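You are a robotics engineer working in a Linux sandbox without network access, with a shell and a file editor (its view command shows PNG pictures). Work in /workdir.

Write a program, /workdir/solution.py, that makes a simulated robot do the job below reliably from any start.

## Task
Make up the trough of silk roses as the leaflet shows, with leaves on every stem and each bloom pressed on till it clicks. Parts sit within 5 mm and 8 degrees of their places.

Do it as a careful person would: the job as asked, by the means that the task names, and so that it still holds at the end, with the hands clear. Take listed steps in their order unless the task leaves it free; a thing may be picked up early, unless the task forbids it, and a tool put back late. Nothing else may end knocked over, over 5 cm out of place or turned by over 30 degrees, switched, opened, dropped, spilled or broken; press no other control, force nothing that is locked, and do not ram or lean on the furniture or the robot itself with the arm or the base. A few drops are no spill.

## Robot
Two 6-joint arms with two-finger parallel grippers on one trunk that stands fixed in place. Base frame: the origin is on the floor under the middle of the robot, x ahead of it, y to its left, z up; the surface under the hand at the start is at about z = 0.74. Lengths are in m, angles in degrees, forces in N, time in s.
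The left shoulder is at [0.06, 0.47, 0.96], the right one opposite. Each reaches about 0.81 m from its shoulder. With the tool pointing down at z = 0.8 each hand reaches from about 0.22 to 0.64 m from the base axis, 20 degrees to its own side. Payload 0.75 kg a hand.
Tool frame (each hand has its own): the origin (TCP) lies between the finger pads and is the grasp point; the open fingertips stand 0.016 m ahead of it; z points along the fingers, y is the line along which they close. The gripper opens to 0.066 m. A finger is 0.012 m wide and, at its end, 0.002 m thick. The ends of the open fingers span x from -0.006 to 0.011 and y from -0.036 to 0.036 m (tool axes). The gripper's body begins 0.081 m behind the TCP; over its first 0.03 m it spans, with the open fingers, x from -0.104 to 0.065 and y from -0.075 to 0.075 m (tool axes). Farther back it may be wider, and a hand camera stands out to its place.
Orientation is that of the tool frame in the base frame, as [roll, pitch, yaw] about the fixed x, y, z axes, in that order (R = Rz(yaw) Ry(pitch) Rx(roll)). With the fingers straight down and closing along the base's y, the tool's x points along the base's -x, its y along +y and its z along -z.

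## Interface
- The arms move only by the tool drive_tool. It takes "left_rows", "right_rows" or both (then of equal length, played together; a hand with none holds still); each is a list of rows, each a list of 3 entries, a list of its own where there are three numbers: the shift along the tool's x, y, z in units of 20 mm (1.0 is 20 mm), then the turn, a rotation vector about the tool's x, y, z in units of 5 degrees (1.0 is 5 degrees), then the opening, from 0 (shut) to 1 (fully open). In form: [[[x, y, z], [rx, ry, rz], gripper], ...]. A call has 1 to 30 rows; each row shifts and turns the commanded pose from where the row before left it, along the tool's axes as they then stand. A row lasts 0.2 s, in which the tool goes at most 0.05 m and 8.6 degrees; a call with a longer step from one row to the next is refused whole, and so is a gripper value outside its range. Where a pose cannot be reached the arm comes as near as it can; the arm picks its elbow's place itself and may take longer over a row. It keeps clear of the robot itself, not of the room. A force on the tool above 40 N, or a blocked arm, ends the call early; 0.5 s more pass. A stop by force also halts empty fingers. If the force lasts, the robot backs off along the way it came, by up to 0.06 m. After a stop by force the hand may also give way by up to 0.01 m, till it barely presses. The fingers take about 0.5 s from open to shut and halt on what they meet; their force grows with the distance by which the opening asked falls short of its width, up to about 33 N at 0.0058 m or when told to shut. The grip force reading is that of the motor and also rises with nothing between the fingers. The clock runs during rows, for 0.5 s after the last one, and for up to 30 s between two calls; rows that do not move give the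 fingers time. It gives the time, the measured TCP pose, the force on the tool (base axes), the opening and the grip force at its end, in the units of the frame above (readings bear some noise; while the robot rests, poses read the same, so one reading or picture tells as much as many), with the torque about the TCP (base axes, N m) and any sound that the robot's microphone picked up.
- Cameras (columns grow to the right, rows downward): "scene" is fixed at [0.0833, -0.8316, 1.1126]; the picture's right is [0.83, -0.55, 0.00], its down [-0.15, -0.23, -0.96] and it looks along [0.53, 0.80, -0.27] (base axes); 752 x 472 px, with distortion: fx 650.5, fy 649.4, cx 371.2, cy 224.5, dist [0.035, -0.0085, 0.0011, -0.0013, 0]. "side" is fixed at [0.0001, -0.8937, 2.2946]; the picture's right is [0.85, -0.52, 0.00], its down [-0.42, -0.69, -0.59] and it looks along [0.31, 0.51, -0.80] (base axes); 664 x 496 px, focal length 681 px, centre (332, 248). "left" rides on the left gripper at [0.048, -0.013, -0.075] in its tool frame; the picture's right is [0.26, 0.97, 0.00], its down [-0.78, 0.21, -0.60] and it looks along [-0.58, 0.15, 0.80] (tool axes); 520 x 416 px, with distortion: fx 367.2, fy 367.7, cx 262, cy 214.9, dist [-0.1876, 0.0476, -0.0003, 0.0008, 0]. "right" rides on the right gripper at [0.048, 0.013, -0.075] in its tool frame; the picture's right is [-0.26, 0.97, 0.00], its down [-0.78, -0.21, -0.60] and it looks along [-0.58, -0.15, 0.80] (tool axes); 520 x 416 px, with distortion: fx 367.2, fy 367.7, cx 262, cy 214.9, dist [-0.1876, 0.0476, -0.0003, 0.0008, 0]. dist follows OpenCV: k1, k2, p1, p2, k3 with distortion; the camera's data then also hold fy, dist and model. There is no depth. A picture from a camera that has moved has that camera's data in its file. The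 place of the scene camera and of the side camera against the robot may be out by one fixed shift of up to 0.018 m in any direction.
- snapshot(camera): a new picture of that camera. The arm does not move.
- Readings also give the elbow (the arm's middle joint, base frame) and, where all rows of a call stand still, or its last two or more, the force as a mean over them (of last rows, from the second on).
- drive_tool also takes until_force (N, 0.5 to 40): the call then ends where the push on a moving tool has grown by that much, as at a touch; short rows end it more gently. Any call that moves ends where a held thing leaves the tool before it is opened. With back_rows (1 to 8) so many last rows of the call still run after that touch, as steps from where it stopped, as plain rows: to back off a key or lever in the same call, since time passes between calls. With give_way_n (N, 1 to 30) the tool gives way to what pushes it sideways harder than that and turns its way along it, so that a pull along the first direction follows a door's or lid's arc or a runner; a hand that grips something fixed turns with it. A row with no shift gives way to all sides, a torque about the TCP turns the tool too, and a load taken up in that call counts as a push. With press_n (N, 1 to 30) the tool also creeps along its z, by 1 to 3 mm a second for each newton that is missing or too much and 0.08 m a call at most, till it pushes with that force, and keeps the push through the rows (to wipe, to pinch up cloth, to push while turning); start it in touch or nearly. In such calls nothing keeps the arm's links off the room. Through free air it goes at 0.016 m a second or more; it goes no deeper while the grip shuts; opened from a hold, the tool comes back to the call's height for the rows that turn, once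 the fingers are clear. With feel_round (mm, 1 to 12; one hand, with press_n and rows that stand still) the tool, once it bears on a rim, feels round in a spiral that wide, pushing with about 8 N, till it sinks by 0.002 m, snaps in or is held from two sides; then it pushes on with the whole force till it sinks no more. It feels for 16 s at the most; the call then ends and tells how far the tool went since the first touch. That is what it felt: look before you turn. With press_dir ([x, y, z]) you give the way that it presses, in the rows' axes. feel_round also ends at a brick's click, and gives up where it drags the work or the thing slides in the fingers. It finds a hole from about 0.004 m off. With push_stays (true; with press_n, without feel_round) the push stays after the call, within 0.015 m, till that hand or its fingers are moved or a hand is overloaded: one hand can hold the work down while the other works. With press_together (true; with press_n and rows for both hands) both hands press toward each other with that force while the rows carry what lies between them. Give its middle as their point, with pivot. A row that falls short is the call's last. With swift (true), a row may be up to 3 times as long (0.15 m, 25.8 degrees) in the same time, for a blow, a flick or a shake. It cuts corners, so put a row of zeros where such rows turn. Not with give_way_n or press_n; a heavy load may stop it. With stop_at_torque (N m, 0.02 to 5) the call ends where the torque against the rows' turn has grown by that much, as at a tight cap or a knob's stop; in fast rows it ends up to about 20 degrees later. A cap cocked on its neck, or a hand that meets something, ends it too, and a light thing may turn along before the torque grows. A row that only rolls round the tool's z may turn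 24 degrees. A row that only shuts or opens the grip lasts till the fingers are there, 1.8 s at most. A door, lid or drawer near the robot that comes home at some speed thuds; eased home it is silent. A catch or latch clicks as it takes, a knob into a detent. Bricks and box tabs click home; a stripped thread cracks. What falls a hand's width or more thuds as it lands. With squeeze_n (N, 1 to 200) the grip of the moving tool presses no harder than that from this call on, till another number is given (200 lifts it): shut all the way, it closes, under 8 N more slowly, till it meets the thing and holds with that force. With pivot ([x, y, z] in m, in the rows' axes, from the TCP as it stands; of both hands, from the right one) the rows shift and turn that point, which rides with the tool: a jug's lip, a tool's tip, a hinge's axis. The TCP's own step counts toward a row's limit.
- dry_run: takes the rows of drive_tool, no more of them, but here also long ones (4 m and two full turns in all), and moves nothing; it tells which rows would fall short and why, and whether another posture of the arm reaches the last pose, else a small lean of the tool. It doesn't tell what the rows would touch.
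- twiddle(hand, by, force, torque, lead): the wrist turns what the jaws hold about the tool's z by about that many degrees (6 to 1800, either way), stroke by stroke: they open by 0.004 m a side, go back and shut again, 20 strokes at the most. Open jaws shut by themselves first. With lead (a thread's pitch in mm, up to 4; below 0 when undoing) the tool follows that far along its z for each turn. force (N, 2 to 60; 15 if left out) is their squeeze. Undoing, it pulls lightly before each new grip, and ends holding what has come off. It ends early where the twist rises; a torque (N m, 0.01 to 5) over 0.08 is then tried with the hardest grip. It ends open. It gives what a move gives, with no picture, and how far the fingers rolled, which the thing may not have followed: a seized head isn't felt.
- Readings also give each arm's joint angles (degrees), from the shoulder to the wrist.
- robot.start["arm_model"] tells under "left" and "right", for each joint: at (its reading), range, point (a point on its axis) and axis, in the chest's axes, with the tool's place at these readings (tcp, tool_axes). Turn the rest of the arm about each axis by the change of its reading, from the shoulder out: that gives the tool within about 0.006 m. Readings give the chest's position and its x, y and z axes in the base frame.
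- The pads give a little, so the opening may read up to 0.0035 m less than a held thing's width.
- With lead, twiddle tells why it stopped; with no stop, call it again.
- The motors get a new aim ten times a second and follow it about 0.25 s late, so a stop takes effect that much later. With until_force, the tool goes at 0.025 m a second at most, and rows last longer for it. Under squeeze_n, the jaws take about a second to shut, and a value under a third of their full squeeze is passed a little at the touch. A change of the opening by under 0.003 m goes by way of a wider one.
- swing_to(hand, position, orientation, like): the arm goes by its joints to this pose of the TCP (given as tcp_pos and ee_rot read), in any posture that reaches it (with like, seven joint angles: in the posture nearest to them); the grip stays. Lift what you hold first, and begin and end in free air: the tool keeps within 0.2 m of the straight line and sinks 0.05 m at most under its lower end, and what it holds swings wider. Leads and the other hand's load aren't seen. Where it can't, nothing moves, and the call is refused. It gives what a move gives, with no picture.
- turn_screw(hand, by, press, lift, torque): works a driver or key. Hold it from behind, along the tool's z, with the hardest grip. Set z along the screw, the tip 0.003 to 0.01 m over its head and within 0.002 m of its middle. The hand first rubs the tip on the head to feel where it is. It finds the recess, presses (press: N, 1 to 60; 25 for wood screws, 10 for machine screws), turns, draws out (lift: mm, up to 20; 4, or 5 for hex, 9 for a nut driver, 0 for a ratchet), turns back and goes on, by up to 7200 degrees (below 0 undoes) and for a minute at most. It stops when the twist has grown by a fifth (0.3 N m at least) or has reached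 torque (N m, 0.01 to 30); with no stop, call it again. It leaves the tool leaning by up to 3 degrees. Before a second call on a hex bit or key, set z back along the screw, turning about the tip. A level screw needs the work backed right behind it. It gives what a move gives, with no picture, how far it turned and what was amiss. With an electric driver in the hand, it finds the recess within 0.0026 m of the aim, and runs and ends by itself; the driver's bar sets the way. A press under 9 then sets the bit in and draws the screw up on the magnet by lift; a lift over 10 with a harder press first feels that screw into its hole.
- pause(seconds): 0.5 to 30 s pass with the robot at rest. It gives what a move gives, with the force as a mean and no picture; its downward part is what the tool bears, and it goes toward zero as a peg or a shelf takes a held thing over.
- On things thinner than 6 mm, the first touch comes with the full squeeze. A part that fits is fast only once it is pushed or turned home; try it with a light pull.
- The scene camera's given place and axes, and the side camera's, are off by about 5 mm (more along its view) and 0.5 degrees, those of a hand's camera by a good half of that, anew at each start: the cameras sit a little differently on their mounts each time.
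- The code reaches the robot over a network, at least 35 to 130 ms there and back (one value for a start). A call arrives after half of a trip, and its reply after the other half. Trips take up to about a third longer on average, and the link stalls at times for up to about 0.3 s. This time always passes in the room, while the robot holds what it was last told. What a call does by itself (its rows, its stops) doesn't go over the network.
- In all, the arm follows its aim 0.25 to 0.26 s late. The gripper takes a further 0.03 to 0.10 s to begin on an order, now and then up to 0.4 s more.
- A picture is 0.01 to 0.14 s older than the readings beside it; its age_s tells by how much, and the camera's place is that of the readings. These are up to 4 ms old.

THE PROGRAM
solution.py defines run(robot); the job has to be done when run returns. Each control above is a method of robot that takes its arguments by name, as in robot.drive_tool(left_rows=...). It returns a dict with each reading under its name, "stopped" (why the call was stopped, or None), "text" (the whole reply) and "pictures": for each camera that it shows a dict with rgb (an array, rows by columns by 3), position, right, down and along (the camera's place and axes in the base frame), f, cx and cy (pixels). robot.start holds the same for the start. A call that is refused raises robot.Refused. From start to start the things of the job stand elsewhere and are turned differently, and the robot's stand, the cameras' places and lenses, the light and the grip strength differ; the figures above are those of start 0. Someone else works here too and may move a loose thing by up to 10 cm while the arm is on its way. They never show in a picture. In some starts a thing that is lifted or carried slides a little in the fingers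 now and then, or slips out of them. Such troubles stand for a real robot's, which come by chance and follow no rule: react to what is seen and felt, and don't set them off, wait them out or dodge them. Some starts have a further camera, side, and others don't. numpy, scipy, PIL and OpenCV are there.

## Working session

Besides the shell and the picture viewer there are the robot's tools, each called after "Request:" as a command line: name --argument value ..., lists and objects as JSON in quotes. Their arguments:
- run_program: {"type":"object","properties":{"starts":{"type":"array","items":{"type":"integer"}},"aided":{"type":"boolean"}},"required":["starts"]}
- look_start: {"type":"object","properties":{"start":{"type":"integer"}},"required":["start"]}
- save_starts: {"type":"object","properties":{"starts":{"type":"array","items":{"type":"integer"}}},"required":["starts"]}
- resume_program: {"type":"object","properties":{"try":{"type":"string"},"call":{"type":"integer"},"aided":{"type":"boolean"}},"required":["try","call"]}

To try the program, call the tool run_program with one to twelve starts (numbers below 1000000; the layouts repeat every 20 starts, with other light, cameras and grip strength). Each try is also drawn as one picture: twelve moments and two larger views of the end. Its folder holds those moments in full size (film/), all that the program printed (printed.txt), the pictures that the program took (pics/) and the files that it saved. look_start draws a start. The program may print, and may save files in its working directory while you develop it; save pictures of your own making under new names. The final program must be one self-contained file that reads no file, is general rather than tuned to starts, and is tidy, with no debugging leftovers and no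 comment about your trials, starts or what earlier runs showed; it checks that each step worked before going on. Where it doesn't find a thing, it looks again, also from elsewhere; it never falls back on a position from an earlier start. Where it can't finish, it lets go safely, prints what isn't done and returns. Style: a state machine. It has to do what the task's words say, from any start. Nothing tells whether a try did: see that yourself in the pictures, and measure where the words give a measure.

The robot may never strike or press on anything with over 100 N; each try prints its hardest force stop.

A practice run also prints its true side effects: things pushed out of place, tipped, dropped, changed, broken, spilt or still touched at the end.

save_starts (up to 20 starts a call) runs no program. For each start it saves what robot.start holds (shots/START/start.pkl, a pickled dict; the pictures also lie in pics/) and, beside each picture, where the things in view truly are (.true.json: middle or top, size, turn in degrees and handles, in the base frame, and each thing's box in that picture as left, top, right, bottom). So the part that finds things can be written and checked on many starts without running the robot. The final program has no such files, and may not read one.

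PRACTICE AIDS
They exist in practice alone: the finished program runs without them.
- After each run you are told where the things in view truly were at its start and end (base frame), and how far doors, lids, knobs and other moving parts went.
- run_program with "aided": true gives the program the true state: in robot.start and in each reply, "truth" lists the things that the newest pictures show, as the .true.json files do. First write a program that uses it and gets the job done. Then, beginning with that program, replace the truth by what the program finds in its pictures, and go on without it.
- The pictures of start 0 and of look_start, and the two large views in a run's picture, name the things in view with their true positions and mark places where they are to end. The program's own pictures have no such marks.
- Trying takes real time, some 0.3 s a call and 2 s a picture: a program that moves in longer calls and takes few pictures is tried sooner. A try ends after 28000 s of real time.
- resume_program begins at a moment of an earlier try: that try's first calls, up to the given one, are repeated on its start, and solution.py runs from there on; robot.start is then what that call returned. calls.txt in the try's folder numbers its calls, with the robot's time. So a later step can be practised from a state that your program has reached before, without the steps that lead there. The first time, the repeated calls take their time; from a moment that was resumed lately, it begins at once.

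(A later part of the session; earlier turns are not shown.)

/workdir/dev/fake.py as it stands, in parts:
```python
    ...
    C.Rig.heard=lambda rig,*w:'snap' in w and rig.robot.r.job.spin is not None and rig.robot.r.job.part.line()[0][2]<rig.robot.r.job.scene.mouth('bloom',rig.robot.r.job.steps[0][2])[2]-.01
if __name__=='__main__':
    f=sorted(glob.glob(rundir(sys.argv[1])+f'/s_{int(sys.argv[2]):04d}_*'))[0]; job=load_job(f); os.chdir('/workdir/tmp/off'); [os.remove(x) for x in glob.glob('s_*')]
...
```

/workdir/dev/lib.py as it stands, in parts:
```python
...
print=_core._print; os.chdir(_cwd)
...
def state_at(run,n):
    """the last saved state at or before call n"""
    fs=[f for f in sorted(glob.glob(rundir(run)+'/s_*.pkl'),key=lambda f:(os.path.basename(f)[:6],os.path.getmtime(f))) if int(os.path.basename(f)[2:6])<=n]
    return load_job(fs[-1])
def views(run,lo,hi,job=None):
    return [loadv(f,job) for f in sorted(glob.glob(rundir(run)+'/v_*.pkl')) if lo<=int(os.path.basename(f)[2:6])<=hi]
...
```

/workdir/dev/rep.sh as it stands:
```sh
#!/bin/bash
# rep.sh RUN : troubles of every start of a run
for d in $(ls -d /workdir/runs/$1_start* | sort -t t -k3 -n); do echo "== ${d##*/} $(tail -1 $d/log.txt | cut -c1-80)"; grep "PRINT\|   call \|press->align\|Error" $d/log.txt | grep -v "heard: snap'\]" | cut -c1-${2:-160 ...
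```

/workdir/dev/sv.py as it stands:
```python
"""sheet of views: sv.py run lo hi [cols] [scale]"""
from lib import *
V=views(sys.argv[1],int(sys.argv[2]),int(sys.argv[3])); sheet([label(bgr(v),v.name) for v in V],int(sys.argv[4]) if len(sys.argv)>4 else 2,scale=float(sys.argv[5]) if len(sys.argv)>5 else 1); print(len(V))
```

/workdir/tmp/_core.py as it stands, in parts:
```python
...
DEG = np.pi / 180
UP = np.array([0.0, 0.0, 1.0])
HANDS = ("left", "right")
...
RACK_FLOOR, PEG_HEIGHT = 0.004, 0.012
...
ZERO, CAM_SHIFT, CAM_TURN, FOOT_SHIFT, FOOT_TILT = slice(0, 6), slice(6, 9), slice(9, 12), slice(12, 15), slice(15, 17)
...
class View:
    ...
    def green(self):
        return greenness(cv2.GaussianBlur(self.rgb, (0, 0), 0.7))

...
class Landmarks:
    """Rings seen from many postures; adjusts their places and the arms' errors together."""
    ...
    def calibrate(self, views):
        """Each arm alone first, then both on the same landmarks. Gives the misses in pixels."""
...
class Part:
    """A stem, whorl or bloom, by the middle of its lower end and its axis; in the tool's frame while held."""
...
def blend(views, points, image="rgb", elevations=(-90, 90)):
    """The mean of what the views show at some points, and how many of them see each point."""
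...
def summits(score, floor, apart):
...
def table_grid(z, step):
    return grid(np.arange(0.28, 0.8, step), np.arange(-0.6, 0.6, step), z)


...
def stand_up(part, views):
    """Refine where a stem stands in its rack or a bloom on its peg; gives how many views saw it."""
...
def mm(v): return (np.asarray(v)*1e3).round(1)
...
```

Request:
run_program --starts '[106,107,108,109,110,111,112,113,114,115,116,117]'

```text
start 106: the program ran to its end; ended at 1551 s after 814 calls; force stops 0; side effects: none; picture: runs/022_start106/film.png
truly, at the start (base frame, m): stoneware trough middle [0.58, 0.01, 0.778], turned -90.0 degrees; green stem holder middle [0.46, 0.01, 0.776], turned -90.0 degrees; short stem middle [0.55, 0.343, 0.822], turned -90.0 degrees; leaf whorl middle [0.47, 0.405, 0.758], turned -90.0 degrees; medium stem middle [0.552, 0.416, 0.838], turned -90.0 degrees; leaf whorl middle [0.47, 0.33, 0.758], turned -73.0 degrees; long stem middle [0.618, 0.415, 0.853], turned -90.0 degrees; leaf whorl middle [0.47, 0.255, 0.758], turned -56.0 degrees; long stem middle [0.621, 0.271, 0.852], turned -90.0 degrees; leaf whorl middle [0.44, -0.235, 0.758], turned -39.0 degrees; medium stem middle [0.622, 0.344, 0.838], turned -90.0 degrees; leaf whorl middle [0.44, -0.31, 0.758], turned -22.0 degrees; short stem middle [0.55, 0.271, 0.822], turned -90.0 degrees; leaf whorl middle [0.44, -0.385, 0.758], turned -5.0 degrees; cream rose bloom middle [0.621, -0.235, 0.782], turned -90.0 degrees; red rose bloom middle [0.536, -0.388, 0.782], turned -40.0 degrees
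truly, at the end (base frame, m): stoneware trough middle [0.58, 0.01, 0.778], turned -90.0 degrees; green stem holder middle [0.579, 0.009, 0.796], turned -90.0 degrees; short stem middle [0.58, 0.16, 0.853], turned -87.0 degrees; leaf whorl middle [0.581, 0.16, 0.889], turned -75.0 degrees; medium stem middle [0.58, 0.099, 0.868], turned -100.0 degrees; leaf whorl middle [0.581, 0.099, 0.919], turned -99.0 degrees; long stem middle [0.581, 0.038, 0.883], turned -98.0 degrees; leaf whorl middle [0.583, 0.038, 0.949], turned -78.0 degrees; long stem middle [0.581, -0.02, 0.883], turned -96.0 degrees; leaf whorl middle [0.581, -0.138, 0.889], turned 1.0 degrees; medium stem middle [0.58, -0.081, 0.868], turned 110.0 degrees; leaf whorl middle [0.58, -0.081, 0.919], turned 3.0 degrees; short stem middle [0.58, -0.139, 0.853], turned -166.0 degrees; leaf whorl middle [0.583, -0.02, 0.949], turned 56.0 degrees; cream rose bloom middle [0.583, -0.137, 0.935], turned -101.0 degrees; red rose bloom middle [0.58, 0.1, 0.965], turned 84.0 degrees
left 0 t 1551.3 [1.2 0.3] [ 0.3 -0.3] [ 2.5 -2.1] [2.8 1.1] [-0.6 -1.2] [0.9 3. ]

start 107: the program ran to its end; ended at 1712 s after 914 calls; force stops 0; side effects: none; picture: runs/022_start107/film.png
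truly, at the start (base frame, m): stoneware trough middle [0.58, 0.01, 0.778], turned -90.0 degrees; green stem holder middle [0.46, 0.01, 0.776], turned -90.0 degrees; short stem middle [0.55, 0.343, 0.822], turned -90.0 degrees; leaf whorl middle [0.47, 0.405, 0.758], turned -90.0 degrees; medium stem middle [0.552, 0.416, 0.838], turned -90.0 degrees; leaf whorl middle [0.47, 0.33, 0.758], turned -73.0 degrees; long stem middle [0.618, 0.415, 0.853], turned -90.0 degrees; leaf whorl middle [0.47, 0.255, 0.758], turned -56.0 degrees; long stem middle [0.621, 0.271, 0.852], turned -90.0 degrees; leaf whorl middle [0.44, -0.235, 0.758], turned -39.0 degrees; medium stem middle [0.622, 0.344, 0.838], turned -90.0 degrees; leaf whorl middle [0.44, -0.31, 0.758], turned -22.0 degrees; short stem middle [0.55, 0.271, 0.822], turned -90.0 degrees; leaf whorl middle [0.44, -0.385, 0.758], turned -5.0 degrees; cream rose bloom middle [0.621, -0.235, 0.782], turned -90.0 degrees; red rose bloom middle [0.536, -0.388, 0.782], turned -40.0 degrees
truly, at the end (base frame, m): stoneware trough middle [0.58, 0.01, 0.778], turned -90.0 degrees; green stem holder middle [0.58, 0.01, 0.796], turned -90.0 degrees; short stem middle [0.579, 0.161, 0.853], turned -87.0 degrees; leaf whorl middle [0.578, 0.042, 0.949], turned -147.0 degrees; medium stem middle [0.58, 0.099, 0.868], turned -102.0 degrees; leaf whorl middle [0.58, 0.1, 0.919], turned -76.0 degrees; long stem middle [0.579, 0.041, 0.883], turned -99.0 degrees; leaf whorl middle [0.578, 0.162, 0.889], turned -22.0 degrees; long stem middle [0.578, -0.02, 0.883], turned -103.0 degrees; leaf whorl middle [0.579, -0.138, 0.889], turned 1.0 degrees; medium stem middle [0.579, -0.08, 0.868], turned 116.0 degrees; leaf whorl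 middle [0.577, -0.08, 0.919], turned 2.0 degrees; short stem middle [0.58, -0.139, 0.853], turned -165.0 degrees; leaf whorl middle [0.576, -0.02, 0.949], turned 44.0 degrees; cream rose bloom middle [0.579, -0.137, 0.935], turned -90.0 degrees; red rose bloom middle [0.578, 0.099, 0.965], turned 78.0 degrees
left 0 t 1711.7 [0.2 2.8] [ 2.2 -1.3] [-0.2  1.6] [-4.  -0.5] [-1.8 -0.2] [1.1 2.3]

start 108: the program ran to its end; ended at 942 s after 560 calls; force stops 0; side effects: none; picture: runs/022_start108/film.png
truly, at the start (base frame, m): stoneware trough middle [0.58, 0.01, 0.778], turned -90.0 degrees; green stem holder middle [0.46, 0.01, 0.776], turned -90.0 degrees; short stem middle [0.55, 0.343, 0.822], turned -90.0 degrees; leaf whorl middle [0.47, 0.405, 0.758], turned -90.0 degrees; medium stem middle [0.551, 0.417, 0.838], turned -90.0 degrees; leaf whorl middle [0.47, 0.33, 0.758], turned -73.0 degrees; long stem middle [0.618, 0.415, 0.853], turned -90.0 degrees; leaf whorl middle [0.47, 0.255, 0.758], turned -56.0 degrees; long stem middle [0.621, 0.271, 0.852], turned -90.0 degrees; leaf whorl middle [0.44, -0.235, 0.758], turned -39.0 degrees; medium stem middle [0.621, 0.345, 0.838], turned -90.0 degrees; leaf whorl middle [0.44, -0.31, 0.758], turned -22.0 degrees; short stem middle [0.55, 0.271, 0.822], turned -90.0 degrees; leaf whorl middle [0.44, -0.385, 0.758], turned -5.0 degrees; cream rose bloom middle [0.621, -0.235, 0.782], turned -90.0 degrees; red rose bloom middle [0.536, -0.388, 0.782], turned -40.0 degrees
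truly, at the end (base frame, m): stoneware trough middle [0.58, 0.01, 0.778], turned -90.0 degrees; green stem holder middle [0.58, 0.01, 0.796], turned -90.0 degrees; short stem middle [0.55, 0.343, 0.822], turned -90.0 degrees; leaf whorl middle [0.47, 0.405, 0.758], turned -90.0 degrees; medium stem middle [0.551, 0.417, 0.838], turned -90.0 degrees; leaf whorl middle [0.47, 0.33, 0.758], turned -73.0 degrees; long stem middle [0.618, 0.415, 0.853], turned -90.0 degrees; leaf whorl middle [0.47, 0.255, 0.758], turned -56.0 degrees; long stem middle [0.62, 0.271, 0.852], turned -90.0 degrees; leaf whorl middle [0.44, -0.235, 0.758], turned -39.0 degrees; medium stem middle [0.621, 0.345, 0.838], turned -90.0 degrees; leaf whorl middle [0.44, -0.31, 0.758], turned -22.0 degrees; short stem middle [0.55, 0.271, 0.822], turned -90.0 degrees; leaf whorl middle [0.44, -0.385, 0.758], turned -5.0 degrees; cream rose bloom middle [0.621, -0.235, 0.782], turned -90.0 degrees; red rose bloom middle [0.536, -0.388, 0.782], turned -40.0 degrees
left 18 t 941.7

start 109: the program ran to its end; ended at 1457 s after 791 calls; force stops 0; side effects: none; picture: runs/022_start109/film.png
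truly, at the start (base frame, m): stoneware trough middle [0.58, 0.01, 0.778], turned -90.0 degrees; green stem holder middle [0.46, 0.01, 0.776], turned -90.0 degrees; short stem middle [0.55, 0.343, 0.822], turned -90.0 degrees; leaf whorl middle [0.47, 0.405, 0.758], turned -90.0 degrees; medium stem middle [0.552, 0.416, 0.838], turned -90.0 degrees; leaf whorl middle [0.47, 0.33, 0.758], turned -73.0 degrees; long stem middle [0.618, 0.415, 0.853], turned -90.0 degrees; leaf whorl middle [0.47, 0.255, 0.758], turned -56.0 degrees; long stem middle [0.621, 0.271, 0.852], turned -90.0 degrees; leaf whorl middle [0.44, -0.235, 0.758], turned -39.0 degrees; medium stem middle [0.622, 0.344, 0.838], turned -90.0 degrees; leaf whorl middle [0.44, -0.31, 0.758], turned -22.0 degrees; short stem middle [0.55, 0.271, 0.822], turned -90.0 degrees; leaf whorl middle [0.44, -0.385, 0.758], turned -5.0 degrees; cream rose bloom middle [0.621, -0.235, 0.782], turned -90.0 degrees; red rose bloom middle [0.536, -0.388, 0.782], turned -40.0 degrees
truly, at the end (base frame, m): stoneware trough middle [0.58, 0.01, 0.778], turned -90.0 degrees; green stem holder middle [0.58, 0.01, 0.796], turned -90.0 degrees; short stem middle [0.578, 0.16, 0.853], turned -87.0 degrees; leaf whorl middle [0.579, 0.04, 0.949], turned -143.0 degrees; medium stem middle [0.578, 0.1, 0.868], turned -95.0 degrees; leaf whorl middle [0.576, 0.1, 0.919], turned -126.0 degrees; long stem middle [0.58, -0.021, 0.883], turned -113.0 degrees; leaf whorl middle [0.576, 0.161, 0.889], turned -21.0 degrees; long stem middle [0.579, 0.04, 0.883], turned -79.0 degrees; leaf whorl middle [0.579, -0.138, 0.889], turned 1.0 degrees; medium stem middle [0.578, -0.08, 0.868], turned 110.0 degrees; leaf whorl middle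 [0.576, -0.08, 0.919], turned 12.0 degrees; short stem middle [0.58, -0.139, 0.853], turned -167.0 degrees; leaf whorl middle [0.58, -0.021, 0.949], turned 43.0 degrees; cream rose bloom middle [0.581, -0.138, 0.935], turned -103.0 degrees; red rose bloom middle [0.574, 0.099, 0.965], turned 86.0 degrees
left 0 t 1457.0 [-2.  -0.1] [-3.4 -0.1] [1.2 1.2] [ 1.  -0.9] [-3.7  0.2] [0.2 2.5]

start 110: the program ran to its end; ended at 2179 s after 1191 calls; force stops 0; side effects: none; picture: runs/022_start110/film.png
truly, at the start (base frame, m): stoneware trough middle [0.58, 0.01, 0.778], turned -90.0 degrees; green stem holder middle [0.46, 0.01, 0.776], turned -90.0 degrees; short stem middle [0.55, 0.343, 0.822], turned -90.0 degrees; leaf whorl middle [0.47, 0.405, 0.758], turned -90.0 degrees; medium stem middle [0.551, 0.417, 0.838], turned -90.0 degrees; leaf whorl middle [0.47, 0.33, 0.758], turned -73.0 degrees; long stem middle [0.618, 0.415, 0.853], turned -90.0 degrees; leaf whorl middle [0.47, 0.255, 0.758], turned -56.0 degrees; long stem middle [0.621, 0.271, 0.852], turned -90.0 degrees; leaf whorl middle [0.44, -0.235, 0.758], turned -39.0 degrees; medium stem middle [0.621, 0.345, 0.838], turned -90.0 degrees; leaf whorl middle [0.44, -0.31, 0.758], turned -22.0 degrees; short stem middle [0.55, 0.271, 0.822], turned -90.0 degrees; leaf whorl middle [0.44, -0.385, 0.758], turned -5.0 degrees; cream rose bloom middle [0.621, -0.235, 0.782], turned -90.0 degrees; red rose bloom middle [0.536, -0.388, 0.782], turned -40.0 degrees
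truly, at the end (base frame, m): stoneware trough middle [0.58, 0.01, 0.778], turned -90.0 degrees; green stem holder middle [0.58, 0.012, 0.796], turned -90.0 degrees; short stem middle [0.579, 0.161, 0.853], turned -87.0 degrees; leaf whorl middle [0.583, 0.04, 0.949], turned -122.0 degrees; medium stem middle [0.581, 0.101, 0.868], turned -93.0 degrees; leaf whorl middle [0.579, 0.16, 0.889], turned -45.0 degrees; long stem middle [0.582, 0.041, 0.883], turned -90.0 degrees; leaf whorl middle [0.581, 0.101, 0.919], turned -66.0 degrees; long stem middle [0.58, -0.019, 0.883], turned -105.0 degrees; leaf whorl middle [0.579, -0.137, 0.889], turned 2.0 degrees; medium stem middle [0.581, -0.079, 0.868], turned 104.0 degrees; leaf whorl middle [0.581, -0.079, 0.919], turned 0.0 degrees; short stem middle [0.579, -0.138, 0.853], turned -164.0 degrees; leaf whorl middle [0.579, -0.019, 0.949], turned 40.0 degrees; cream rose bloom middle [0.579, -0.137, 0.935], turned -89.0 degrees; red rose bloom middle [0.58, 0.1, 0.965], turned 104.0 degrees
left 0 t 2178.5 [-2.9 -1.2] [0.9 0.6] [ 2.5 -0.1] [-1.1  0.2] [1.1 0.5] [-2.1  2.8]

start 111: the program ran to its end; ended at 1308 s after 720 calls; force stops 0; side effects: none; picture: runs/022_start111/film.png
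truly, at the start (base frame, m): stoneware trough middle [0.58, 0.01, 0.778], turned -90.0 degrees; green stem holder middle [0.46, 0.01, 0.776], turned -90.0 degrees; short stem middle [0.55, 0.343, 0.822], turned -90.0 degrees; leaf whorl middle [0.47, 0.405, 0.758], turned -90.0 degrees; medium stem middle [0.551, 0.417, 0.838], turned -90.0 degrees; leaf whorl middle [0.47, 0.33, 0.758], turned -73.0 degrees; long stem middle [0.618, 0.415, 0.853], turned -90.0 degrees; leaf whorl middle [0.47, 0.255, 0.758], turned -56.0 degrees; long stem middle [0.621, 0.271, 0.852], turned -90.0 degrees; leaf whorl middle [0.44, -0.235, 0.758], turned -39.0 degrees; medium stem middle [0.621, 0.345, 0.838], turned -90.0 degrees; leaf whorl middle [0.44, -0.31, 0.758], turned -22.0 degrees; short stem middle [0.55, 0.271, 0.822], turned -90.0 degrees; leaf whorl middle [0.44, -0.385, 0.758], turned -5.0 degrees; cream rose bloom middle [0.621, -0.235, 0.782], turned -90.0 degrees; red rose bloom middle [0.536, -0.388, 0.782], turned -40.0 degrees
truly, at the end (base frame, m): stoneware trough middle [0.58, 0.01, 0.778], turned -90.0 degrees; green stem holder middle [0.581, 0.009, 0.796], turned -90.0 degrees; short stem middle [0.581, 0.159, 0.853], turned -86.0 degrees; leaf whorl middle [0.582, 0.16, 0.889], turned -73.0 degrees; medium stem middle [0.578, 0.097, 0.868], turned -99.0 degrees; leaf whorl middle [0.577, 0.095, 0.919], turned -96.0 degrees; long stem middle [0.583, 0.041, 0.883], turned -103.0 degrees; leaf whorl middle [0.585, 0.042, 0.949], turned -78.0 degrees; long stem middle [0.581, -0.021, 0.883], turned -101.0 degrees; leaf whorl middle [0.584, -0.141, 0.889], turned 2.0 degrees; medium stem middle [0.579, -0.079, 0.868], turned 118.0 degrees; leaf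 whorl middle [0.578, -0.078, 0.919], turned -172.0 degrees; short stem middle [0.583, -0.141, 0.853], turned -168.0 degrees; leaf whorl middle [0.582, -0.021, 0.949], turned 45.0 degrees; cream rose bloom middle [0.586, -0.141, 0.935], turned -101.0 degrees; red rose bloom middle [0.574, 0.094, 0.965], turned 96.0 degrees
left 2 t 1308.4

start 112: the program ran to its end; ended at 2034 s after 1089 calls; force stops 0; side effects: none; picture: runs/022_start112/film.png
truly, at the start (base frame, m): stoneware trough middle [0.58, 0.01, 0.778], turned -90.0 degrees; green stem holder middle [0.46, 0.01, 0.776], turned -90.0 degrees; short stem middle [0.55, 0.343, 0.822], turned -90.0 degrees; leaf whorl middle [0.47, 0.405, 0.758], turned -90.0 degrees; medium stem middle [0.552, 0.416, 0.838], turned -90.0 degrees; leaf whorl middle [0.47, 0.33, 0.758], turned -73.0 degrees; long stem middle [0.618, 0.415, 0.853], turned -90.0 degrees; leaf whorl middle [0.47, 0.255, 0.758], turned -56.0 degrees; long stem middle [0.621, 0.271, 0.852], turned -90.0 degrees; leaf whorl middle [0.44, -0.235, 0.758], turned -39.0 degrees; medium stem middle [0.622, 0.344, 0.838], turned -90.0 degrees; leaf whorl middle [0.44, -0.31, 0.758], turned -22.0 degrees; short stem middle [0.55, 0.271, 0.822], turned -90.0 degrees; leaf whorl middle [0.44, -0.385, 0.758], turned -5.0 degrees; cream rose bloom middle [0.621, -0.235, 0.782], turned -90.0 degrees; red rose bloom middle [0.536, -0.388, 0.782], turned -40.0 degrees
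truly, at the end (base frame, m): stoneware trough middle [0.58, 0.01, 0.778], turned -90.0 degrees; green stem holder middle [0.581, 0.009, 0.796], turned -90.0 degrees; short stem middle [0.581, 0.159, 0.853], turned -90.0 degrees; leaf whorl middle [0.58, 0.04, 0.949], turned -134.0 degrees; medium stem middle [0.581, 0.098, 0.868], turned -99.0 degrees; leaf whorl middle [0.581, 0.159, 0.889], turned -58.0 degrees; long stem middle [0.581, 0.04, 0.883], turned -100.0 degrees; leaf whorl middle [0.58, 0.097, 0.919], turned -64.0 degrees; long stem middle [0.581, -0.022, 0.883], turned -109.0 degrees; leaf whorl middle [0.58, -0.138, 0.889], turned -1.0 degrees; medium stem middle [0.58, -0.08, 0.868], turned 116.0 degrees; leaf whorl middle [0.58, -0.079, 0.919], turned 13.0 degrees; short stem middle [0.58, -0.14, 0.853], turned -169.0 degrees; leaf whorl middle [0.58, -0.021, 0.949], turned 56.0 degrees; cream rose bloom middle [0.58, -0.138, 0.935], turned -102.0 degrees; red rose bloom middle [0.579, 0.097, 0.965], turned 83.0 degrees
left 0 t 2033.5 [1.  0.1] [ 0.6 -3. ] [-0.2  0. ] [-0.5 -2.5] [-1.2  1.5] [-0.4  1.9]

start 113: the program ran to its end; ended at 1611 s after 881 calls; force stops 0; side effects: none; picture: runs/022_start113/film.png
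truly, at the start (base frame, m): stoneware trough middle [0.58, 0.01, 0.778], turned -90.0 degrees; green stem holder middle [0.46, 0.01, 0.776], turned -90.0 degrees; short stem middle [0.55, 0.343, 0.822], turned -90.0 degrees; leaf whorl middle [0.47, 0.405, 0.758], turned -90.0 degrees; medium stem middle [0.552, 0.416, 0.838], turned -90.0 degrees; leaf whorl middle [0.47, 0.33, 0.758], turned -73.0 degrees; long stem middle [0.618, 0.415, 0.853], turned -90.0 degrees; leaf whorl middle [0.47, 0.255, 0.758], turned -56.0 degrees; long stem middle [0.621, 0.271, 0.852], turned -90.0 degrees; leaf whorl middle [0.44, -0.235, 0.758], turned -39.0 degrees; medium stem middle [0.622, 0.344, 0.838], turned -90.0 degrees; leaf whorl middle [0.44, -0.31, 0.758], turned -22.0 degrees; short stem middle [0.55, 0.271, 0.822], turned -90.0 degrees; leaf whorl middle [0.44, -0.385, 0.758], turned -5.0 degrees; cream rose bloom middle [0.621, -0.235, 0.782], turned -90.0 degrees; red rose bloom middle [0.536, -0.388, 0.782], turned -40.0 degrees
truly, at the end (base frame, m): stoneware trough middle [0.58, 0.01, 0.778], turned -90.0 degrees; green stem holder middle [0.58, 0.011, 0.796], turned -90.0 degrees; short stem middle [0.579, 0.161, 0.853], turned -84.0 degrees; leaf whorl middle [0.58, 0.04, 0.949], turned -130.0 degrees; medium stem middle [0.581, 0.101, 0.868], turned -97.0 degrees; leaf whorl middle [0.582, 0.101, 0.919], turned -99.0 degrees; long stem middle [0.58, 0.041, 0.883], turned -83.0 degrees; leaf whorl middle [0.579, 0.162, 0.889], turned -19.0 degrees; long stem middle [0.579, -0.02, 0.883], turned -81.0 degrees; leaf whorl middle [0.579, -0.141, 0.889], turned 1.0 degrees; medium stem middle [0.579, -0.079, 0.868], turned 108.0 degrees; leaf whorl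 middle [0.578, -0.079, 0.919], turned 11.0 degrees; short stem middle [0.58, -0.14, 0.853], turned -168.0 degrees; leaf whorl middle [0.579, -0.02, 0.949], turned 63.0 degrees; cream rose bloom middle [0.579, -0.142, 0.935], turned -90.0 degrees; red rose bloom middle [0.581, 0.102, 0.965], turned 87.0 degrees
left 0 t 1610.7 [-0.8  2.2] [2.7 1.2] [ 1.1 -0.5] [ 0.4 -1.4] [-0.1  2.1] [-1.4 -1.7]

start 114: the program ran to its end; ended at 1893 s after 1084 calls; force stops 0; side effects: none; picture: runs/022_start114/film.png
truly, at the start (base frame, m): stoneware trough middle [0.58, 0.01, 0.778], turned -90.0 degrees; green stem holder middle [0.46, 0.01, 0.776], turned -90.0 degrees; short stem middle [0.55, 0.343, 0.822], turned -90.0 degrees; leaf whorl middle [0.47, 0.405, 0.758], turned -90.0 degrees; medium stem middle [0.552, 0.416, 0.838], turned -90.0 degrees; leaf whorl middle [0.47, 0.33, 0.758], turned -73.0 degrees; long stem middle [0.618, 0.415, 0.853], turned -90.0 degrees; leaf whorl middle [0.47, 0.255, 0.758], turned -56.0 degrees; long stem middle [0.621, 0.271, 0.852], turned -90.0 degrees; leaf whorl middle [0.44, -0.235, 0.758], turned -39.0 degrees; medium stem middle [0.622, 0.344, 0.838], turned -90.0 degrees; leaf whorl middle [0.44, -0.31, 0.758], turned -22.0 degrees; short stem middle [0.55, 0.271, 0.822], turned -90.0 degrees; leaf whorl middle [0.44, -0.385, 0.758], turned -5.0 degrees; cream rose bloom middle [0.621, -0.235, 0.782], turned -90.0 degrees; red rose bloom middle [0.536, -0.388, 0.782], turned -40.0 degrees
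truly, at the end (base frame, m): stoneware trough middle [0.58, 0.01, 0.778], turned -90.0 degrees; green stem holder middle [0.579, 0.011, 0.796], turned -90.0 degrees; short stem middle [0.578, 0.162, 0.853], turned -86.0 degrees; leaf whorl middle [0.575, 0.037, 0.949], turned -141.0 degrees; medium stem middle [0.578, 0.099, 0.868], turned -99.0 degrees; leaf whorl middle [0.576, 0.163, 0.889], turned -55.0 degrees; long stem middle [0.577, 0.039, 0.883], turned -102.0 degrees; leaf whorl middle [0.577, 0.098, 0.919], turned -64.0 degrees; long stem middle [0.58, -0.021, 0.883], turned -106.0 degrees; leaf whorl middle [0.58, -0.142, 0.889], turned -4.0 degrees; medium stem middle [0.578, -0.079, 0.868], turned 116.0 degrees; leaf whorl middle [0.578, -0.079, 0.919], turned 4.0 degrees; short stem middle [0.58, -0.141, 0.853], turned -167.0 degrees; leaf whorl middle [0.581, -0.023, 0.949], turned 54.0 degrees; cream rose bloom middle [0.583, -0.143, 0.935], turned -91.0 degrees; red rose bloom middle [0.577, 0.096, 0.965], turned 86.0 degrees
left 3 t 1893.1

start 115: the program ran to its end; ended at 1659 s after 907 calls; force stops 0; side effects: none; picture: runs/022_start115/film.png
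truly, at the start (base frame, m): stoneware trough middle [0.58, 0.01, 0.778], turned -90.0 degrees; green stem holder middle [0.46, 0.01, 0.776], turned -90.0 degrees; short stem middle [0.55, 0.343, 0.822], turned -90.0 degrees; leaf whorl middle [0.47, 0.405, 0.758], turned -90.0 degrees; medium stem middle [0.552, 0.416, 0.838], turned -90.0 degrees; leaf whorl middle [0.47, 0.33, 0.758], turned -73.0 degrees; long stem middle [0.618, 0.415, 0.853], turned -90.0 degrees; leaf whorl middle [0.47, 0.255, 0.758], turned -56.0 degrees; long stem middle [0.621, 0.271, 0.852], turned -90.0 degrees; leaf whorl middle [0.44, -0.235, 0.758], turned -39.0 degrees; medium stem middle [0.622, 0.344, 0.838], turned -90.0 degrees; leaf whorl middle [0.44, -0.31, 0.758], turned -22.0 degrees; short stem middle [0.55, 0.271, 0.822], turned -90.0 degrees; leaf whorl middle [0.44, -0.385, 0.758], turned -5.0 degrees; cream rose bloom middle [0.621, -0.235, 0.782], turned -90.0 degrees; red rose bloom middle [0.536, -0.388, 0.782], turned -40.0 degrees
truly, at the end (base frame, m): stoneware trough middle [0.58, 0.01, 0.778], turned -90.0 degrees; green stem holder middle [0.579, 0.009, 0.796], turned -90.0 degrees; short stem middle [0.578, 0.159, 0.853], turned -87.0 degrees; leaf whorl middle [0.577, 0.036, 0.949], turned -119.0 degrees; medium stem middle [0.578, 0.098, 0.868], turned -95.0 degrees; leaf whorl middle [0.576, 0.098, 0.919], turned 172.0 degrees; long stem middle [0.578, 0.037, 0.883], turned -100.0 degrees; leaf whorl middle [0.577, 0.158, 0.889], turned -100.0 degrees; long stem middle [0.58, -0.024, 0.883], turned -101.0 degrees; leaf whorl middle [0.582, -0.144, 0.889], turned 35.0 degrees; medium stem middle [0.581, -0.08, 0.868], turned 101.0 degrees; leaf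 whorl middle [0.582, -0.078, 0.919], turned 22.0 degrees; short stem middle [0.581, -0.143, 0.853], turned -132.0 degrees; leaf whorl middle [0.581, -0.025, 0.949], turned 39.0 degrees; cream rose bloom middle [0.584, -0.145, 0.935], turned -68.0 degrees; red rose bloom middle [0.575, 0.097, 0.965], turned 99.0 degrees
left 2 t 1659.5

start 116: the program ran to its end; ended at 1673 s after 930 calls; force stops 0; side effects: none; picture: runs/022_start116/film.png
truly, at the start (base frame, m): stoneware trough middle [0.58, 0.01, 0.778], turned -90.0 degrees; green stem holder middle [0.46, 0.01, 0.776], turned -90.0 degrees; short stem middle [0.55, 0.343, 0.822], turned -90.0 degrees; leaf whorl middle [0.47, 0.405, 0.758], turned -90.0 degrees; medium stem middle [0.552, 0.416, 0.838], turned -90.0 degrees; leaf whorl middle [0.47, 0.33, 0.758], turned -73.0 degrees; long stem middle [0.618, 0.415, 0.853], turned -90.0 degrees; leaf whorl middle [0.47, 0.255, 0.758], turned -56.0 degrees; long stem middle [0.621, 0.271, 0.852], turned -90.0 degrees; leaf whorl middle [0.44, -0.235, 0.758], turned -39.0 degrees; medium stem middle [0.622, 0.344, 0.838], turned -90.0 degrees; leaf whorl middle [0.44, -0.31, 0.758], turned -22.0 degrees; short stem middle [0.55, 0.271, 0.822], turned -90.0 degrees; leaf whorl middle [0.44, -0.385, 0.758], turned -5.0 degrees; cream rose bloom middle [0.621, -0.235, 0.782], turned -90.0 degrees; red rose bloom middle [0.536, -0.388, 0.782], turned -40.0 degrees
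truly, at the end (base frame, m): stoneware trough middle [0.58, 0.01, 0.778], turned -90.0 degrees; green stem holder middle [0.579, 0.009, 0.796], turned -90.0 degrees; short stem middle [0.579, 0.16, 0.853], turned -89.0 degrees; leaf whorl middle [0.582, 0.041, 0.949], turned -140.0 degrees; medium stem middle [0.579, 0.098, 0.868], turned -100.0 degrees; leaf whorl middle [0.579, 0.098, 0.919], turned -100.0 degrees; long stem middle [0.581, -0.02, 0.883], turned -117.0 degrees; leaf whorl middle [0.579, 0.16, 0.889], turned -102.0 degrees; long stem middle [0.58, 0.04, 0.883], turned -87.0 degrees; leaf whorl middle [0.581, -0.14, 0.889], turned -4.0 degrees; medium stem middle [0.58, -0.08, 0.868], turned 107.0 degrees; leaf whorl middle [0.58, -0.08, 0.919], turned 11.0 degrees; short stem middle [0.58, -0.14, 0.853], turned -173.0 degrees; leaf whorl middle [0.582, -0.019, 0.949], turned 64.0 degrees; cream rose bloom middle [0.584, -0.139, 0.935], turned -105.0 degrees; red rose bloom middle [0.578, 0.098, 0.965], turned 84.0 degrees
left 0 t 1673.1 [-2.3  0.1] [-1.9 -2.5] [-0.1  1.5] [2.5 2. ] [0.6 1.5] [1.1 0.9]

start 117: the program ran to its end; ended at 1933 s after 1085 calls; force stops 0; side effects: none; picture: runs/022_start117/film.png
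truly, at the start (base frame, m): stoneware trough middle [0.58, 0.01, 0.778], turned -90.0 degrees; green stem holder middle [0.46, 0.01, 0.776], turned -90.0 degrees; short stem middle [0.55, 0.343, 0.822], turned -90.0 degrees; leaf whorl middle [0.47, 0.405, 0.758], turned -90.0 degrees; medium stem middle [0.551, 0.417, 0.838], turned -90.0 degrees; leaf whorl middle [0.47, 0.33, 0.758], turned -73.0 degrees; long stem middle [0.618, 0.415, 0.853], turned -90.0 degrees; leaf whorl middle [0.47, 0.255, 0.758], turned -56.0 degrees; long stem middle [0.621, 0.271, 0.852], turned -90.0 degrees; leaf whorl middle [0.44, -0.235, 0.758], turned -39.0 degrees; medium stem middle [0.621, 0.345, 0.838], turned -90.0 degrees; leaf whorl middle [0.44, -0.31, 0.758], turned -22.0 degrees; short stem middle [0.55, 0.271, 0.822], turned -90.0 degrees; leaf whorl middle [0.44, -0.385, 0.758], turned -5.0 degrees; cream rose bloom middle [0.621, -0.235, 0.782], turned -90.0 degrees; red rose bloom middle [0.536, -0.388, 0.782], turned -40.0 degrees
truly, at the end (base frame, m): stoneware trough middle [0.58, 0.01, 0.778], turned -90.0 degrees; green stem holder middle [0.579, 0.011, 0.796], turned -90.0 degrees; short stem middle [0.58, 0.16, 0.853], turned -93.0 degrees; leaf whorl middle [0.582, 0.159, 0.889], turned -76.0 degrees; medium stem middle [0.58, 0.1, 0.868], turned -99.0 degrees; leaf whorl middle [0.581, 0.1, 0.919], turned -115.0 degrees; long stem middle [0.58, 0.04, 0.883], turned -74.0 degrees; leaf whorl middle [0.581, 0.04, 0.949], turned -81.0 degrees; long stem middle [0.579, -0.019, 0.883], turned -69.0 degrees; leaf whorl middle [0.58, -0.141, 0.889], turned 1.0 degrees; medium stem middle [0.58, -0.08, 0.868], turned 108.0 degrees; leaf whorl middle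 [0.58, -0.08, 0.919], turned 5.0 degrees; short stem middle [0.58, -0.14, 0.853], turned -168.0 degrees; leaf whorl middle [0.579, -0.019, 0.949], turned 80.0 degrees; cream rose bloom middle [0.582, -0.141, 0.935], turned -101.0 degrees; red rose bloom middle [0.58, 0.099, 0.965], turned 95.0 degrees
left 0 t 1932.9 [ 2.1 -1.3] [ 2.1 -0.8] [ 2.2 -0.8] [-0.1 -0.4] [ 1.6 -0.2] [ 1.4 -0.8]
```

```bash
cd /workdir; dev/rep.sh 022 150 16
```

```text
== 022_start106 END left 0 t 1551.3 wall 2107
PRINT Done.
== 022_start107 END left 0 t 1711.7 wall 2350
204 press->align t=391 cpu 0.0 w 0.0022 hold [ 1.8 -0.1 -2.8] dip 20.2  depth [ 0.3 -0.9  1.5]
242 press->align t=462 cpu 0.0 w 0.0048 hold [ 0.6 -0.1 -1. ] dip 23.5  depth [-2.4  2.6 -1.1]
578 press->align t=1106 cpu 0.1 w 0.0504 hold [-3.  -1.6 -0.6] dip 50.1  depth [-3.1 -3.1  9.8]
PRINT Done.
== 022_start108 END left 18 t 941.7 wall 1130
PRINT choose: no short stem is found
PRINT choose: no short stem is found
PRINT choose: no short stem is found
PRINT choose: no short stem is found
PRINT choose: no short stem is found
PRINT choose: no short stem is found
PRINT choose: no short stem is found
PRINT Not done: short stem in place 1, short stem in place 6, medium stem in place 2, medium stem in place 5, long stem in place 3, long stem in place
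== 022_start109 END left 0 t 1457.0 wall 2011
PRINT Done.
== 022_start110 END left 0 t 2178.5 wall 2806
PRINT Done.
== 022_start111 END left 2 t 1308.4 wall 1921
135 press->align t=246 cpu 0.0 w 0.0048 hold [-3.9  0.7 -0.2] dip 20.3  depth [-2.5 -0.5  1.6]
418 press->align t=774 cpu 0.0 w 0.012 hold [ 1.7  0.  -0.1] dip 41.8  depth [-0.8 -0.5 -0.7]
559 press->align t=1036 cpu 0.0 w 0.0104 hold [-0.7  0.1 -0.3] dip -12.2  depth [ 0.9  1.9 -0.3]
593 press->align t=1104 cpu 0.1 w 0.0504 hold [-0.7  0.   0.1] dip 49.9  depth [-3.4 -2.5 10. ]
605 press->align t=1124 cpu 0.1 w 0.0504 hold [-0.7  0.3 -1.1] dip 48.9  depth [-2.1 -1.8  9.9]
657 press->align t=1218 cpu 0.0 w 0.0104 hold [-0.4  0.  -0.4] dip -12.1  depth [ 0.4 -0.3  0. ]
664 press->align t=1227 cpu 0.0 w 0.0104 hold [-0.1  0.2 -0.9] dip -12.8  depth [ 0.1 -0.5  0.1]
670 press->align t=1235 cpu 0.0 w 0.0104 hold [ 0.5  0.4 -1.4] dip -12.8  depth [-2.3  0.3 -0.1]
PRINT press: the pink bloom won't go home
PRINT approach: no posture of the left arm fits
PRINT approach: no posture of the left arm fits
PRINT approach: no posture of the left arm fits
PRINT approach: no posture of the left arm fits
PRINT approach: no posture of the left arm fits
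PRINT approach: no posture of the left arm fits
PRINT Not done: pink bloom in place 3, pink bloom in place 4
== 022_start112 END left 0 t 2033.5 wall 2715
94 press->align t=173 cpu 0.0 w 0.0048 hold [-0.4  0.1  1. ] dip 21.5  depth [-2.   2.   1.3]
170 press->align t=316 cpu 0.0 w 0.0048 hold [ 0.5 -0.   1.2] dip 19.7  depth [-2.   2.9  0.7]
176 press->align t=326 cpu 0.0 w 0.0048 hold [0.2 0.  1. ] dip 19.7  depth [-1.4  1.6  1.2]
184 press->align t=339 cpu 0.0 w 0.0048 hold [ 0.5 -0.1  0.9] dip 19.7  depth [-2.9  2.7  1.5]
241 press->align t=445 cpu 0.0 w 0.0025 hold [-0.1 -0.3 -3.6] dip 19.5  depth [-1.5 -1.3  1.4]
PRINT Done.
== 022_start113 END left 0 t 1610.7 wall 2186
PRINT hand_over: the left hand missed the cream bloom
PRINT hand_over: the left hand missed the red bloom
PRINT Done.
== 022_start114 END left 3 t 1893.1 wall 2507
378 press->align t=689 cpu 0.1 w 0.0114 hold [-0.1  0.   0.3] dip 42.1  depth [ 0.  -3.3 35.9]
388 press->align t=706 cpu 0.1 w 0.0114 hold [-0.1  0.   0.3] dip 42.1  depth [-0.2 -1.6 35.9]
395 press->align t=718 cpu 0.1 w 0.0114 hold [-0.1  0.   0.3] dip 42.1  depth [-1.4 -2.6 35.9]
PRINT press: the leaf whorl won't go home
   call 599 drive_tool t 1079.1 | stopped in row 17 (right hand): the held thing left the tool; the commanded pose is now the measured one | ['heard: 
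PRINT approach: stopped in row 17 (right hand): the held thing left the tool; the commanded pose is now the measured one
PRINT choose: no red bloom is found
PRINT choose: no red bloom is found
PRINT choose: no red bloom is found
PRINT choose: no red bloom is found
PRINT choose: no red bloom is found
PRINT choose: no red bloom is found
PRINT Not done: red bloom in place 5, pink bloom in place 3, pink bloom in place 4
== 022_start115 END left 2 t 1659.5 wall 2292
PRINT straighten: the right hand missed the red bloom
PRINT recover: it found no way there; nothing moved
PRINT recover: it found no way there; nothing moved
PRINT recover: it found no way there; nothing moved
PRINT recover: it found no way there; nothing moved
PRINT recover: it found no way there; nothing moved
PRINT recover: it found no way there; nothing moved
PRINT recover: it found no way there; nothing moved
PRINT recover: it found no way there; nothing moved
PRINT Not done: check of rose 5, check of rose 6
== 022_start116 END left 0 t 1673.1 wall 2286
561 press->align t=1029 cpu 0.1 w 0.0497 hold [-0.1 -0.1 -4.1] dip 49.8  depth [-3.  -3.1  9.3]
PRINT Done.
== 022_start117 END left 0 t 1932.9 wall 2602
94 press->align t=167 cpu 0.0 w 0.0047 hold [-0.2  0.3  0.5] dip 21.0  depth [-2.3  1.6  1.1]
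102 press->align t=178 cpu 0.0 w 0.0047 hold [0.  0.2 0.8] dip 20.2  depth [-1.5  1.3  1.6]
107 press->align t=186 cpu 0.0 w 0.0047 hold [-0.   0.5  1. ] dip 19.6  depth [-3.9  1.3  1.5]
178 press->align t=314 cpu 0.0 w 0.0047 hold [0.  0.5 1.5] dip 20.0  depth [-2.   1.9  1. ]
184 press->align t=323 cpu 0.0 w 0.0049 hold [0.4 0.4 1.6] dip 19.2  depth [-1.2  1.6  1.5]
189 press->align t=331 cpu 0.0 w 0.0049 hold [0.3 0.4 1.6] dip 18.8  depth [-3.9  1.7  1.6]
298 press->align t=537 cpu 0.0 w 0.0046 hold [0.3 0.4 1.9] dip 21.9  depth [-2.   1.8  1.3]
303 press->align t=545 cpu 0.0 w 0.0046 hold [1.1 0.6 2. ] dip 21.9  depth [-1.1  1.7  2.2]
311 press->align t=557 cpu 0.0 w 0.0046 hold [0.6 0.4 1.7] dip 21.6  depth [-3.5  1.9  1.4]
555 press->align t=999 cpu 0.0 w 0.0521 hold [-3.7 -6.1 -0.6] dip 66.2  depth [-3.6 -1.8 -1. ]
562 press->align t=1008 cpu 0.0 w 0.0521 hold [-2.9 -4.4 -0.9] dip 66.4  depth [-3.2 -1.4 -0.9]
PRINT Done.
```

```bash
cd /workdir/dev; head -3 ../runs/022_start108/log.txt | cut -c1-500; cat > fs.py <<'E'
"""stem finder diagnostics"""
from lib import *
NOM=np.array([[.55,.343],[.55,.271],[.551,.416],[.621,.344],[.618,.415],[.621,.271]])
for run in sys.argv[1:]:
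    job=state_at(run,57); V=[v for v in views(run,0,56,job) if 'survey' in v.name]; board=job.scene.board
    points = table_grid(board + RACK_FLOOR, 0.002)
    layers = [blend(V, points + height * UP, "green") for height in (0.085, 0.105, 0.125)]
    S=cv2.blur(np.mean([green * (count > 2) for green, count in layers], 0), (2, 2)); out=[]
    for cell in summits(S, 0.3, 9):
        stem = Part("stem", "short", points[cell]); n=stand_up(stem,V)
        heights = np.arange(0.05, 0.23, 0.001); green, count = blend(V, stem.base + heights[None, :, None] * UP, "green")
        length = heights[np.cumsum((green[0] - 0.6) * count[0]).argmax()]
        real=np.linalg.norm(NOM-stem.base[:2],axis=1).min()<.008
        if real or (n>1 and length>.12): out.append(f"{'*' if real else ' '}({stem.base[0]*1e3:.0f},{stem.base[1]*1e3:.0f}) S{S[cell]:.2f} v{n} L{length:.3f} g{green[0, heights < length].mean():.2f}")
    print(run,' '.join(out))
E
python fs.py 022.108 022.106 022.107; python sv.py 022.108 37 47 4 0.55
```

```text
frame 0.75 [-1.4 -7.7  3. ]
0 survey->grip_holder t=65 cpu 42.4 board 0.7491 trough [ 574.7  161.7  579.3 -138.2] leaf(442,-309) leaf(443,-384) leaf(440,-234) leaf(477,323) leaf(478,338) leaf(461,270) leaf(479,403) red(538,-387) red(620,-309) pink(623,-385) cream(536,-310) cream(620,-232) pink(536,-232)
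56 grip_holder->seat_holder t=115 cpu 0.6 
022.108 *(621,348) S0.45 v3 L0.050 gnan
022.106 *(552,417) S0.98 v6 L0.168 g1.00 *(550,343) S0.97 v11 L0.138 g0.99 *(618,415) S0.97 v5 L0.198 g0.98 *(622,345) S0.96 v7 L0.167 g0.97 *(620,272) S0.91 v8 L0.198 g0.96 *(550,271) S0.89 v11 L0.138 g0.98
022.107 *(553,417) S0.98 v7 L0.165 g0.98 *(620,415) S0.97 v5 L0.195 g0.99 *(551,343) S0.95 v10 L0.137 g0.97 *(623,344) S0.94 v7 L0.158 g0.97 *(551,271) S0.94 v10 L0.137 g0.99 *(622,271) S0.86 v7 L0.194 g0.96
8/workdir/dev/fs.py:14: RuntimeWarning: Mean of empty slice.
  if real or (n>1 and length>.12): out.append(f"{'*' if real else ' '}({stem.base[0]*1e3:.0f},{stem.base[1]*1e3:.0f}) S{S[cell]:.2f} v{n} L{length:.3f} g{green[0, heights < length].mean():.2f}")
numpy/_core/_methods.py:144: RuntimeWarning: invalid value encountered in divide
  ret = ret.dtype.type(ret / rcount)
```

View /workdir/tmp/a.png

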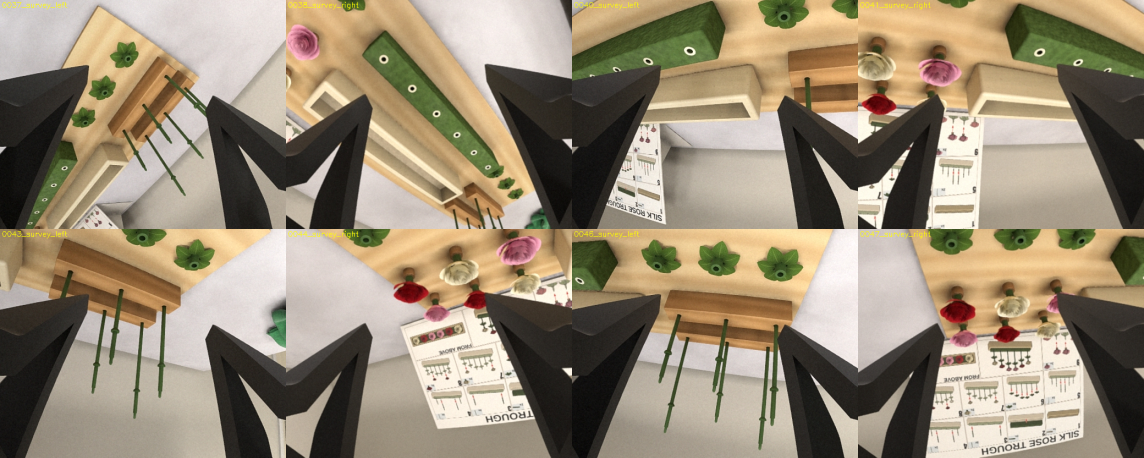

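```bash
cd /workdir/dev; cat > c1.py <<'E'
"""calibration replay"""
from lib import *
import _core as C
def replay(run,verbose=False):
    job=state_at(run,0); V=[v for v in views(run,0,56,job) if 'survey' in v.name]
    L=Landmarks(job.rig.arms,job.scene.board)
    if verbose:
        m0=L.match
        def match(view,found,gate,known):
            r=m0(view,found,gate,known); print(view.name,gate,len(found),sorted(r),len(L.places),[f'{k[0]}{p[0]*1e3:.0f},{p[1]*1e3:.0f}' for k,p in found] if view.hand=='left' else ''); return r
        L.match=lambda v,f,g,k:(match if v.hand=='left' else m0)(v,f,g,k)
    m=L.calibrate(V)
    for h in HANDS:
        own=np.array([s[0].hand==h for s in L.sightings]); e=job.rig.arms[h].error
        print(run,h,'n',own.sum(),'med %.2f p90 %.2f'%tuple(np.percentile(m[own],[50,90])),'zero',(e[ZERO]/DEG).round(1),'cam',mm(e[CAM_SHIFT]),(e[CAM_TURN]/DEG).round(1),'foot',mm(e[FOOT_SHIFT]),'places',len(L.places))
    return job,V,L
if __name__=='__main__':
    for r in sys.argv[1:]: replay(r,len(sys.argv)==2)
E
python c1.py 022.108 | cut -c1-200; python c1.py 022.106 022.107
```

```text
0004_survey_left 0.04 6 [0, 1, 2, 3, 4, 5] 6 ['e460,-144', 'e463,-85', 'e466,-26', 'e468,33', 'e471,94', 'e474,155']
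0007_survey_left 0.04 6 [3, 4, 5, 12, 13, 14] 15 ['e436,17', 'e440,69', 'e443,123', 'e447,177', 'h469,342', 'h473,417']
0010_survey_left 0.04 0 [] 15 []
0013_survey_left 0.04 0 [] 15 []
0016_survey_left 0.04 0 [] 15 []
0019_survey_left 0.04 0 [] 15 []
0022_survey_left 0.04 0 [] 15 []
0025_survey_left 0.04 0 [] 15 []
0028_survey_left 0.04 0 [] 15 []
0031_survey_left 0.04 0 [] 15 []
0034_survey_left 0.04 0 [] 16 []
0037_survey_left 0.04 4 [4, 5, 12, 14] 18 ['e445,196', 'e447,143', 'e449,90', 'h448,405']
0040_survey_left 0.04 0 [] 18 []
0043_survey_left 0.04 0 [] 18 []
0046_survey_left 0.04 0 [] 18 []
0049_survey_left 0.04 0 [] 18 []
0052_survey_left 0.04 0 [] 18 []
0055_survey_left 0.04 0 [] 18 []
0004_survey_left 0.005 0 [] 0 []
0007_survey_left 0.005 0 [] 6 []
0010_survey_left 0.005 0 [] 7 []
0013_survey_left 0.005 0 [] 9 []
0016_survey_left 0.005 0 [] 9 []
0019_survey_left 0.005 0 [] 9 []
0022_survey_left 0.005 0 [] 9 []
0025_survey_left 0.005 0 [] 9 []
0028_survey_left 0.005 0 [] 9 []
0031_survey_left 0.005 0 [] 9 []
0034_survey_left 0.005 0 [] 9 []
0037_survey_left 0.005 0 [] 9 []
0040_survey_left 0.005 0 [] 9 []
0043_survey_left 0.005 0 [] 9 []
0046_survey_left 0.005 0 [] 9 []
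0049_survey_left 0.005 0 [] 9 []
0052_survey_left 0.005 0 [] 9 []
0055_survey_left 0.005 0 [] 9 []
022.106 left n 68 med 0.17 p90 0.39 zero [-0.1 -0.3 -0.   0.7 -1.5 -1.9] cam [ 2.1  1.6 -2.6] [-0.2 -0.5 -0. ] foot [-1.7  1.7  0.1] places 12
022.106 right n 71 med 0.24 p90 0.43 zero [-1.2 -0.5  0.   3.7 -0.   2. ] cam [ 0.7  0.7 -5.1] [ 0.2 -0.1  0.1] foot [ 1.7 -1.7 -0.1] places 12
022.107 left n 65 med 0.18 p90 0.37 zero [-0.7  0.6  0.4  0.8  0.4  0.5] cam [-5.8  1.2  5.8] [-0.1  0.2 -0.2] foot [1.  0.9 3.2] places 12
022.107 right n 71 med 0.24 p90 0.43 zero [-0.  -0.1 -0.3  1.  -0.3  1. ] cam [-4.1  2.  -1.7] [0.1 0.2 0.1] foot [-1.  -0.9 -3.2] places 12Traceback (most recent call last):
  File "/workdir/dev/c1.py", line 18, in <module>
    for r in sys.argv[1:]: replay(r,len(sys.argv)==2)
                           ~~~~~~^^^^^^^^^^^^^^^^^^^^
  File "/workdir/dev/c1.py", line 15, in replay
    print(run,h,'n',own.sum(),'med %.2f p90 %.2f'%tuple(np.percentile(m[own],[50,90])),'zero',(e[ZERO]/DEG).round(1),'cam',mm(e[CAM_SHIFT]),(e[CAM_TURN]/DEG).round(1),'foot',mm(e[FOOT_SHIFT]),'places',len(L.places))
                                                        ~~~~~~~~~~~~~^^^^^^^^^^^^^^^^
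    return _quantile_unchecked(
        a, q, axis, out, overwrite_input, method, keepdims, weights)
    return _ureduce(a,
                    func=_quantile_ureduce_func,
    ...<5 lines>...
                    overwrite_input=overwrite_input,
                    method=method)
    r = func(a, **kwargs)
    result = _quantile(arr,
                       quantiles=q,
    ...<2 lines>...
                       out=out,
                       weights=wgt)
    slices_having_nans = np.isnan(arr[-1, ...])
                                  ~~~^^^^^^^^^
IndexError: index -1 is out of bounds for axis 0 with size 0
```

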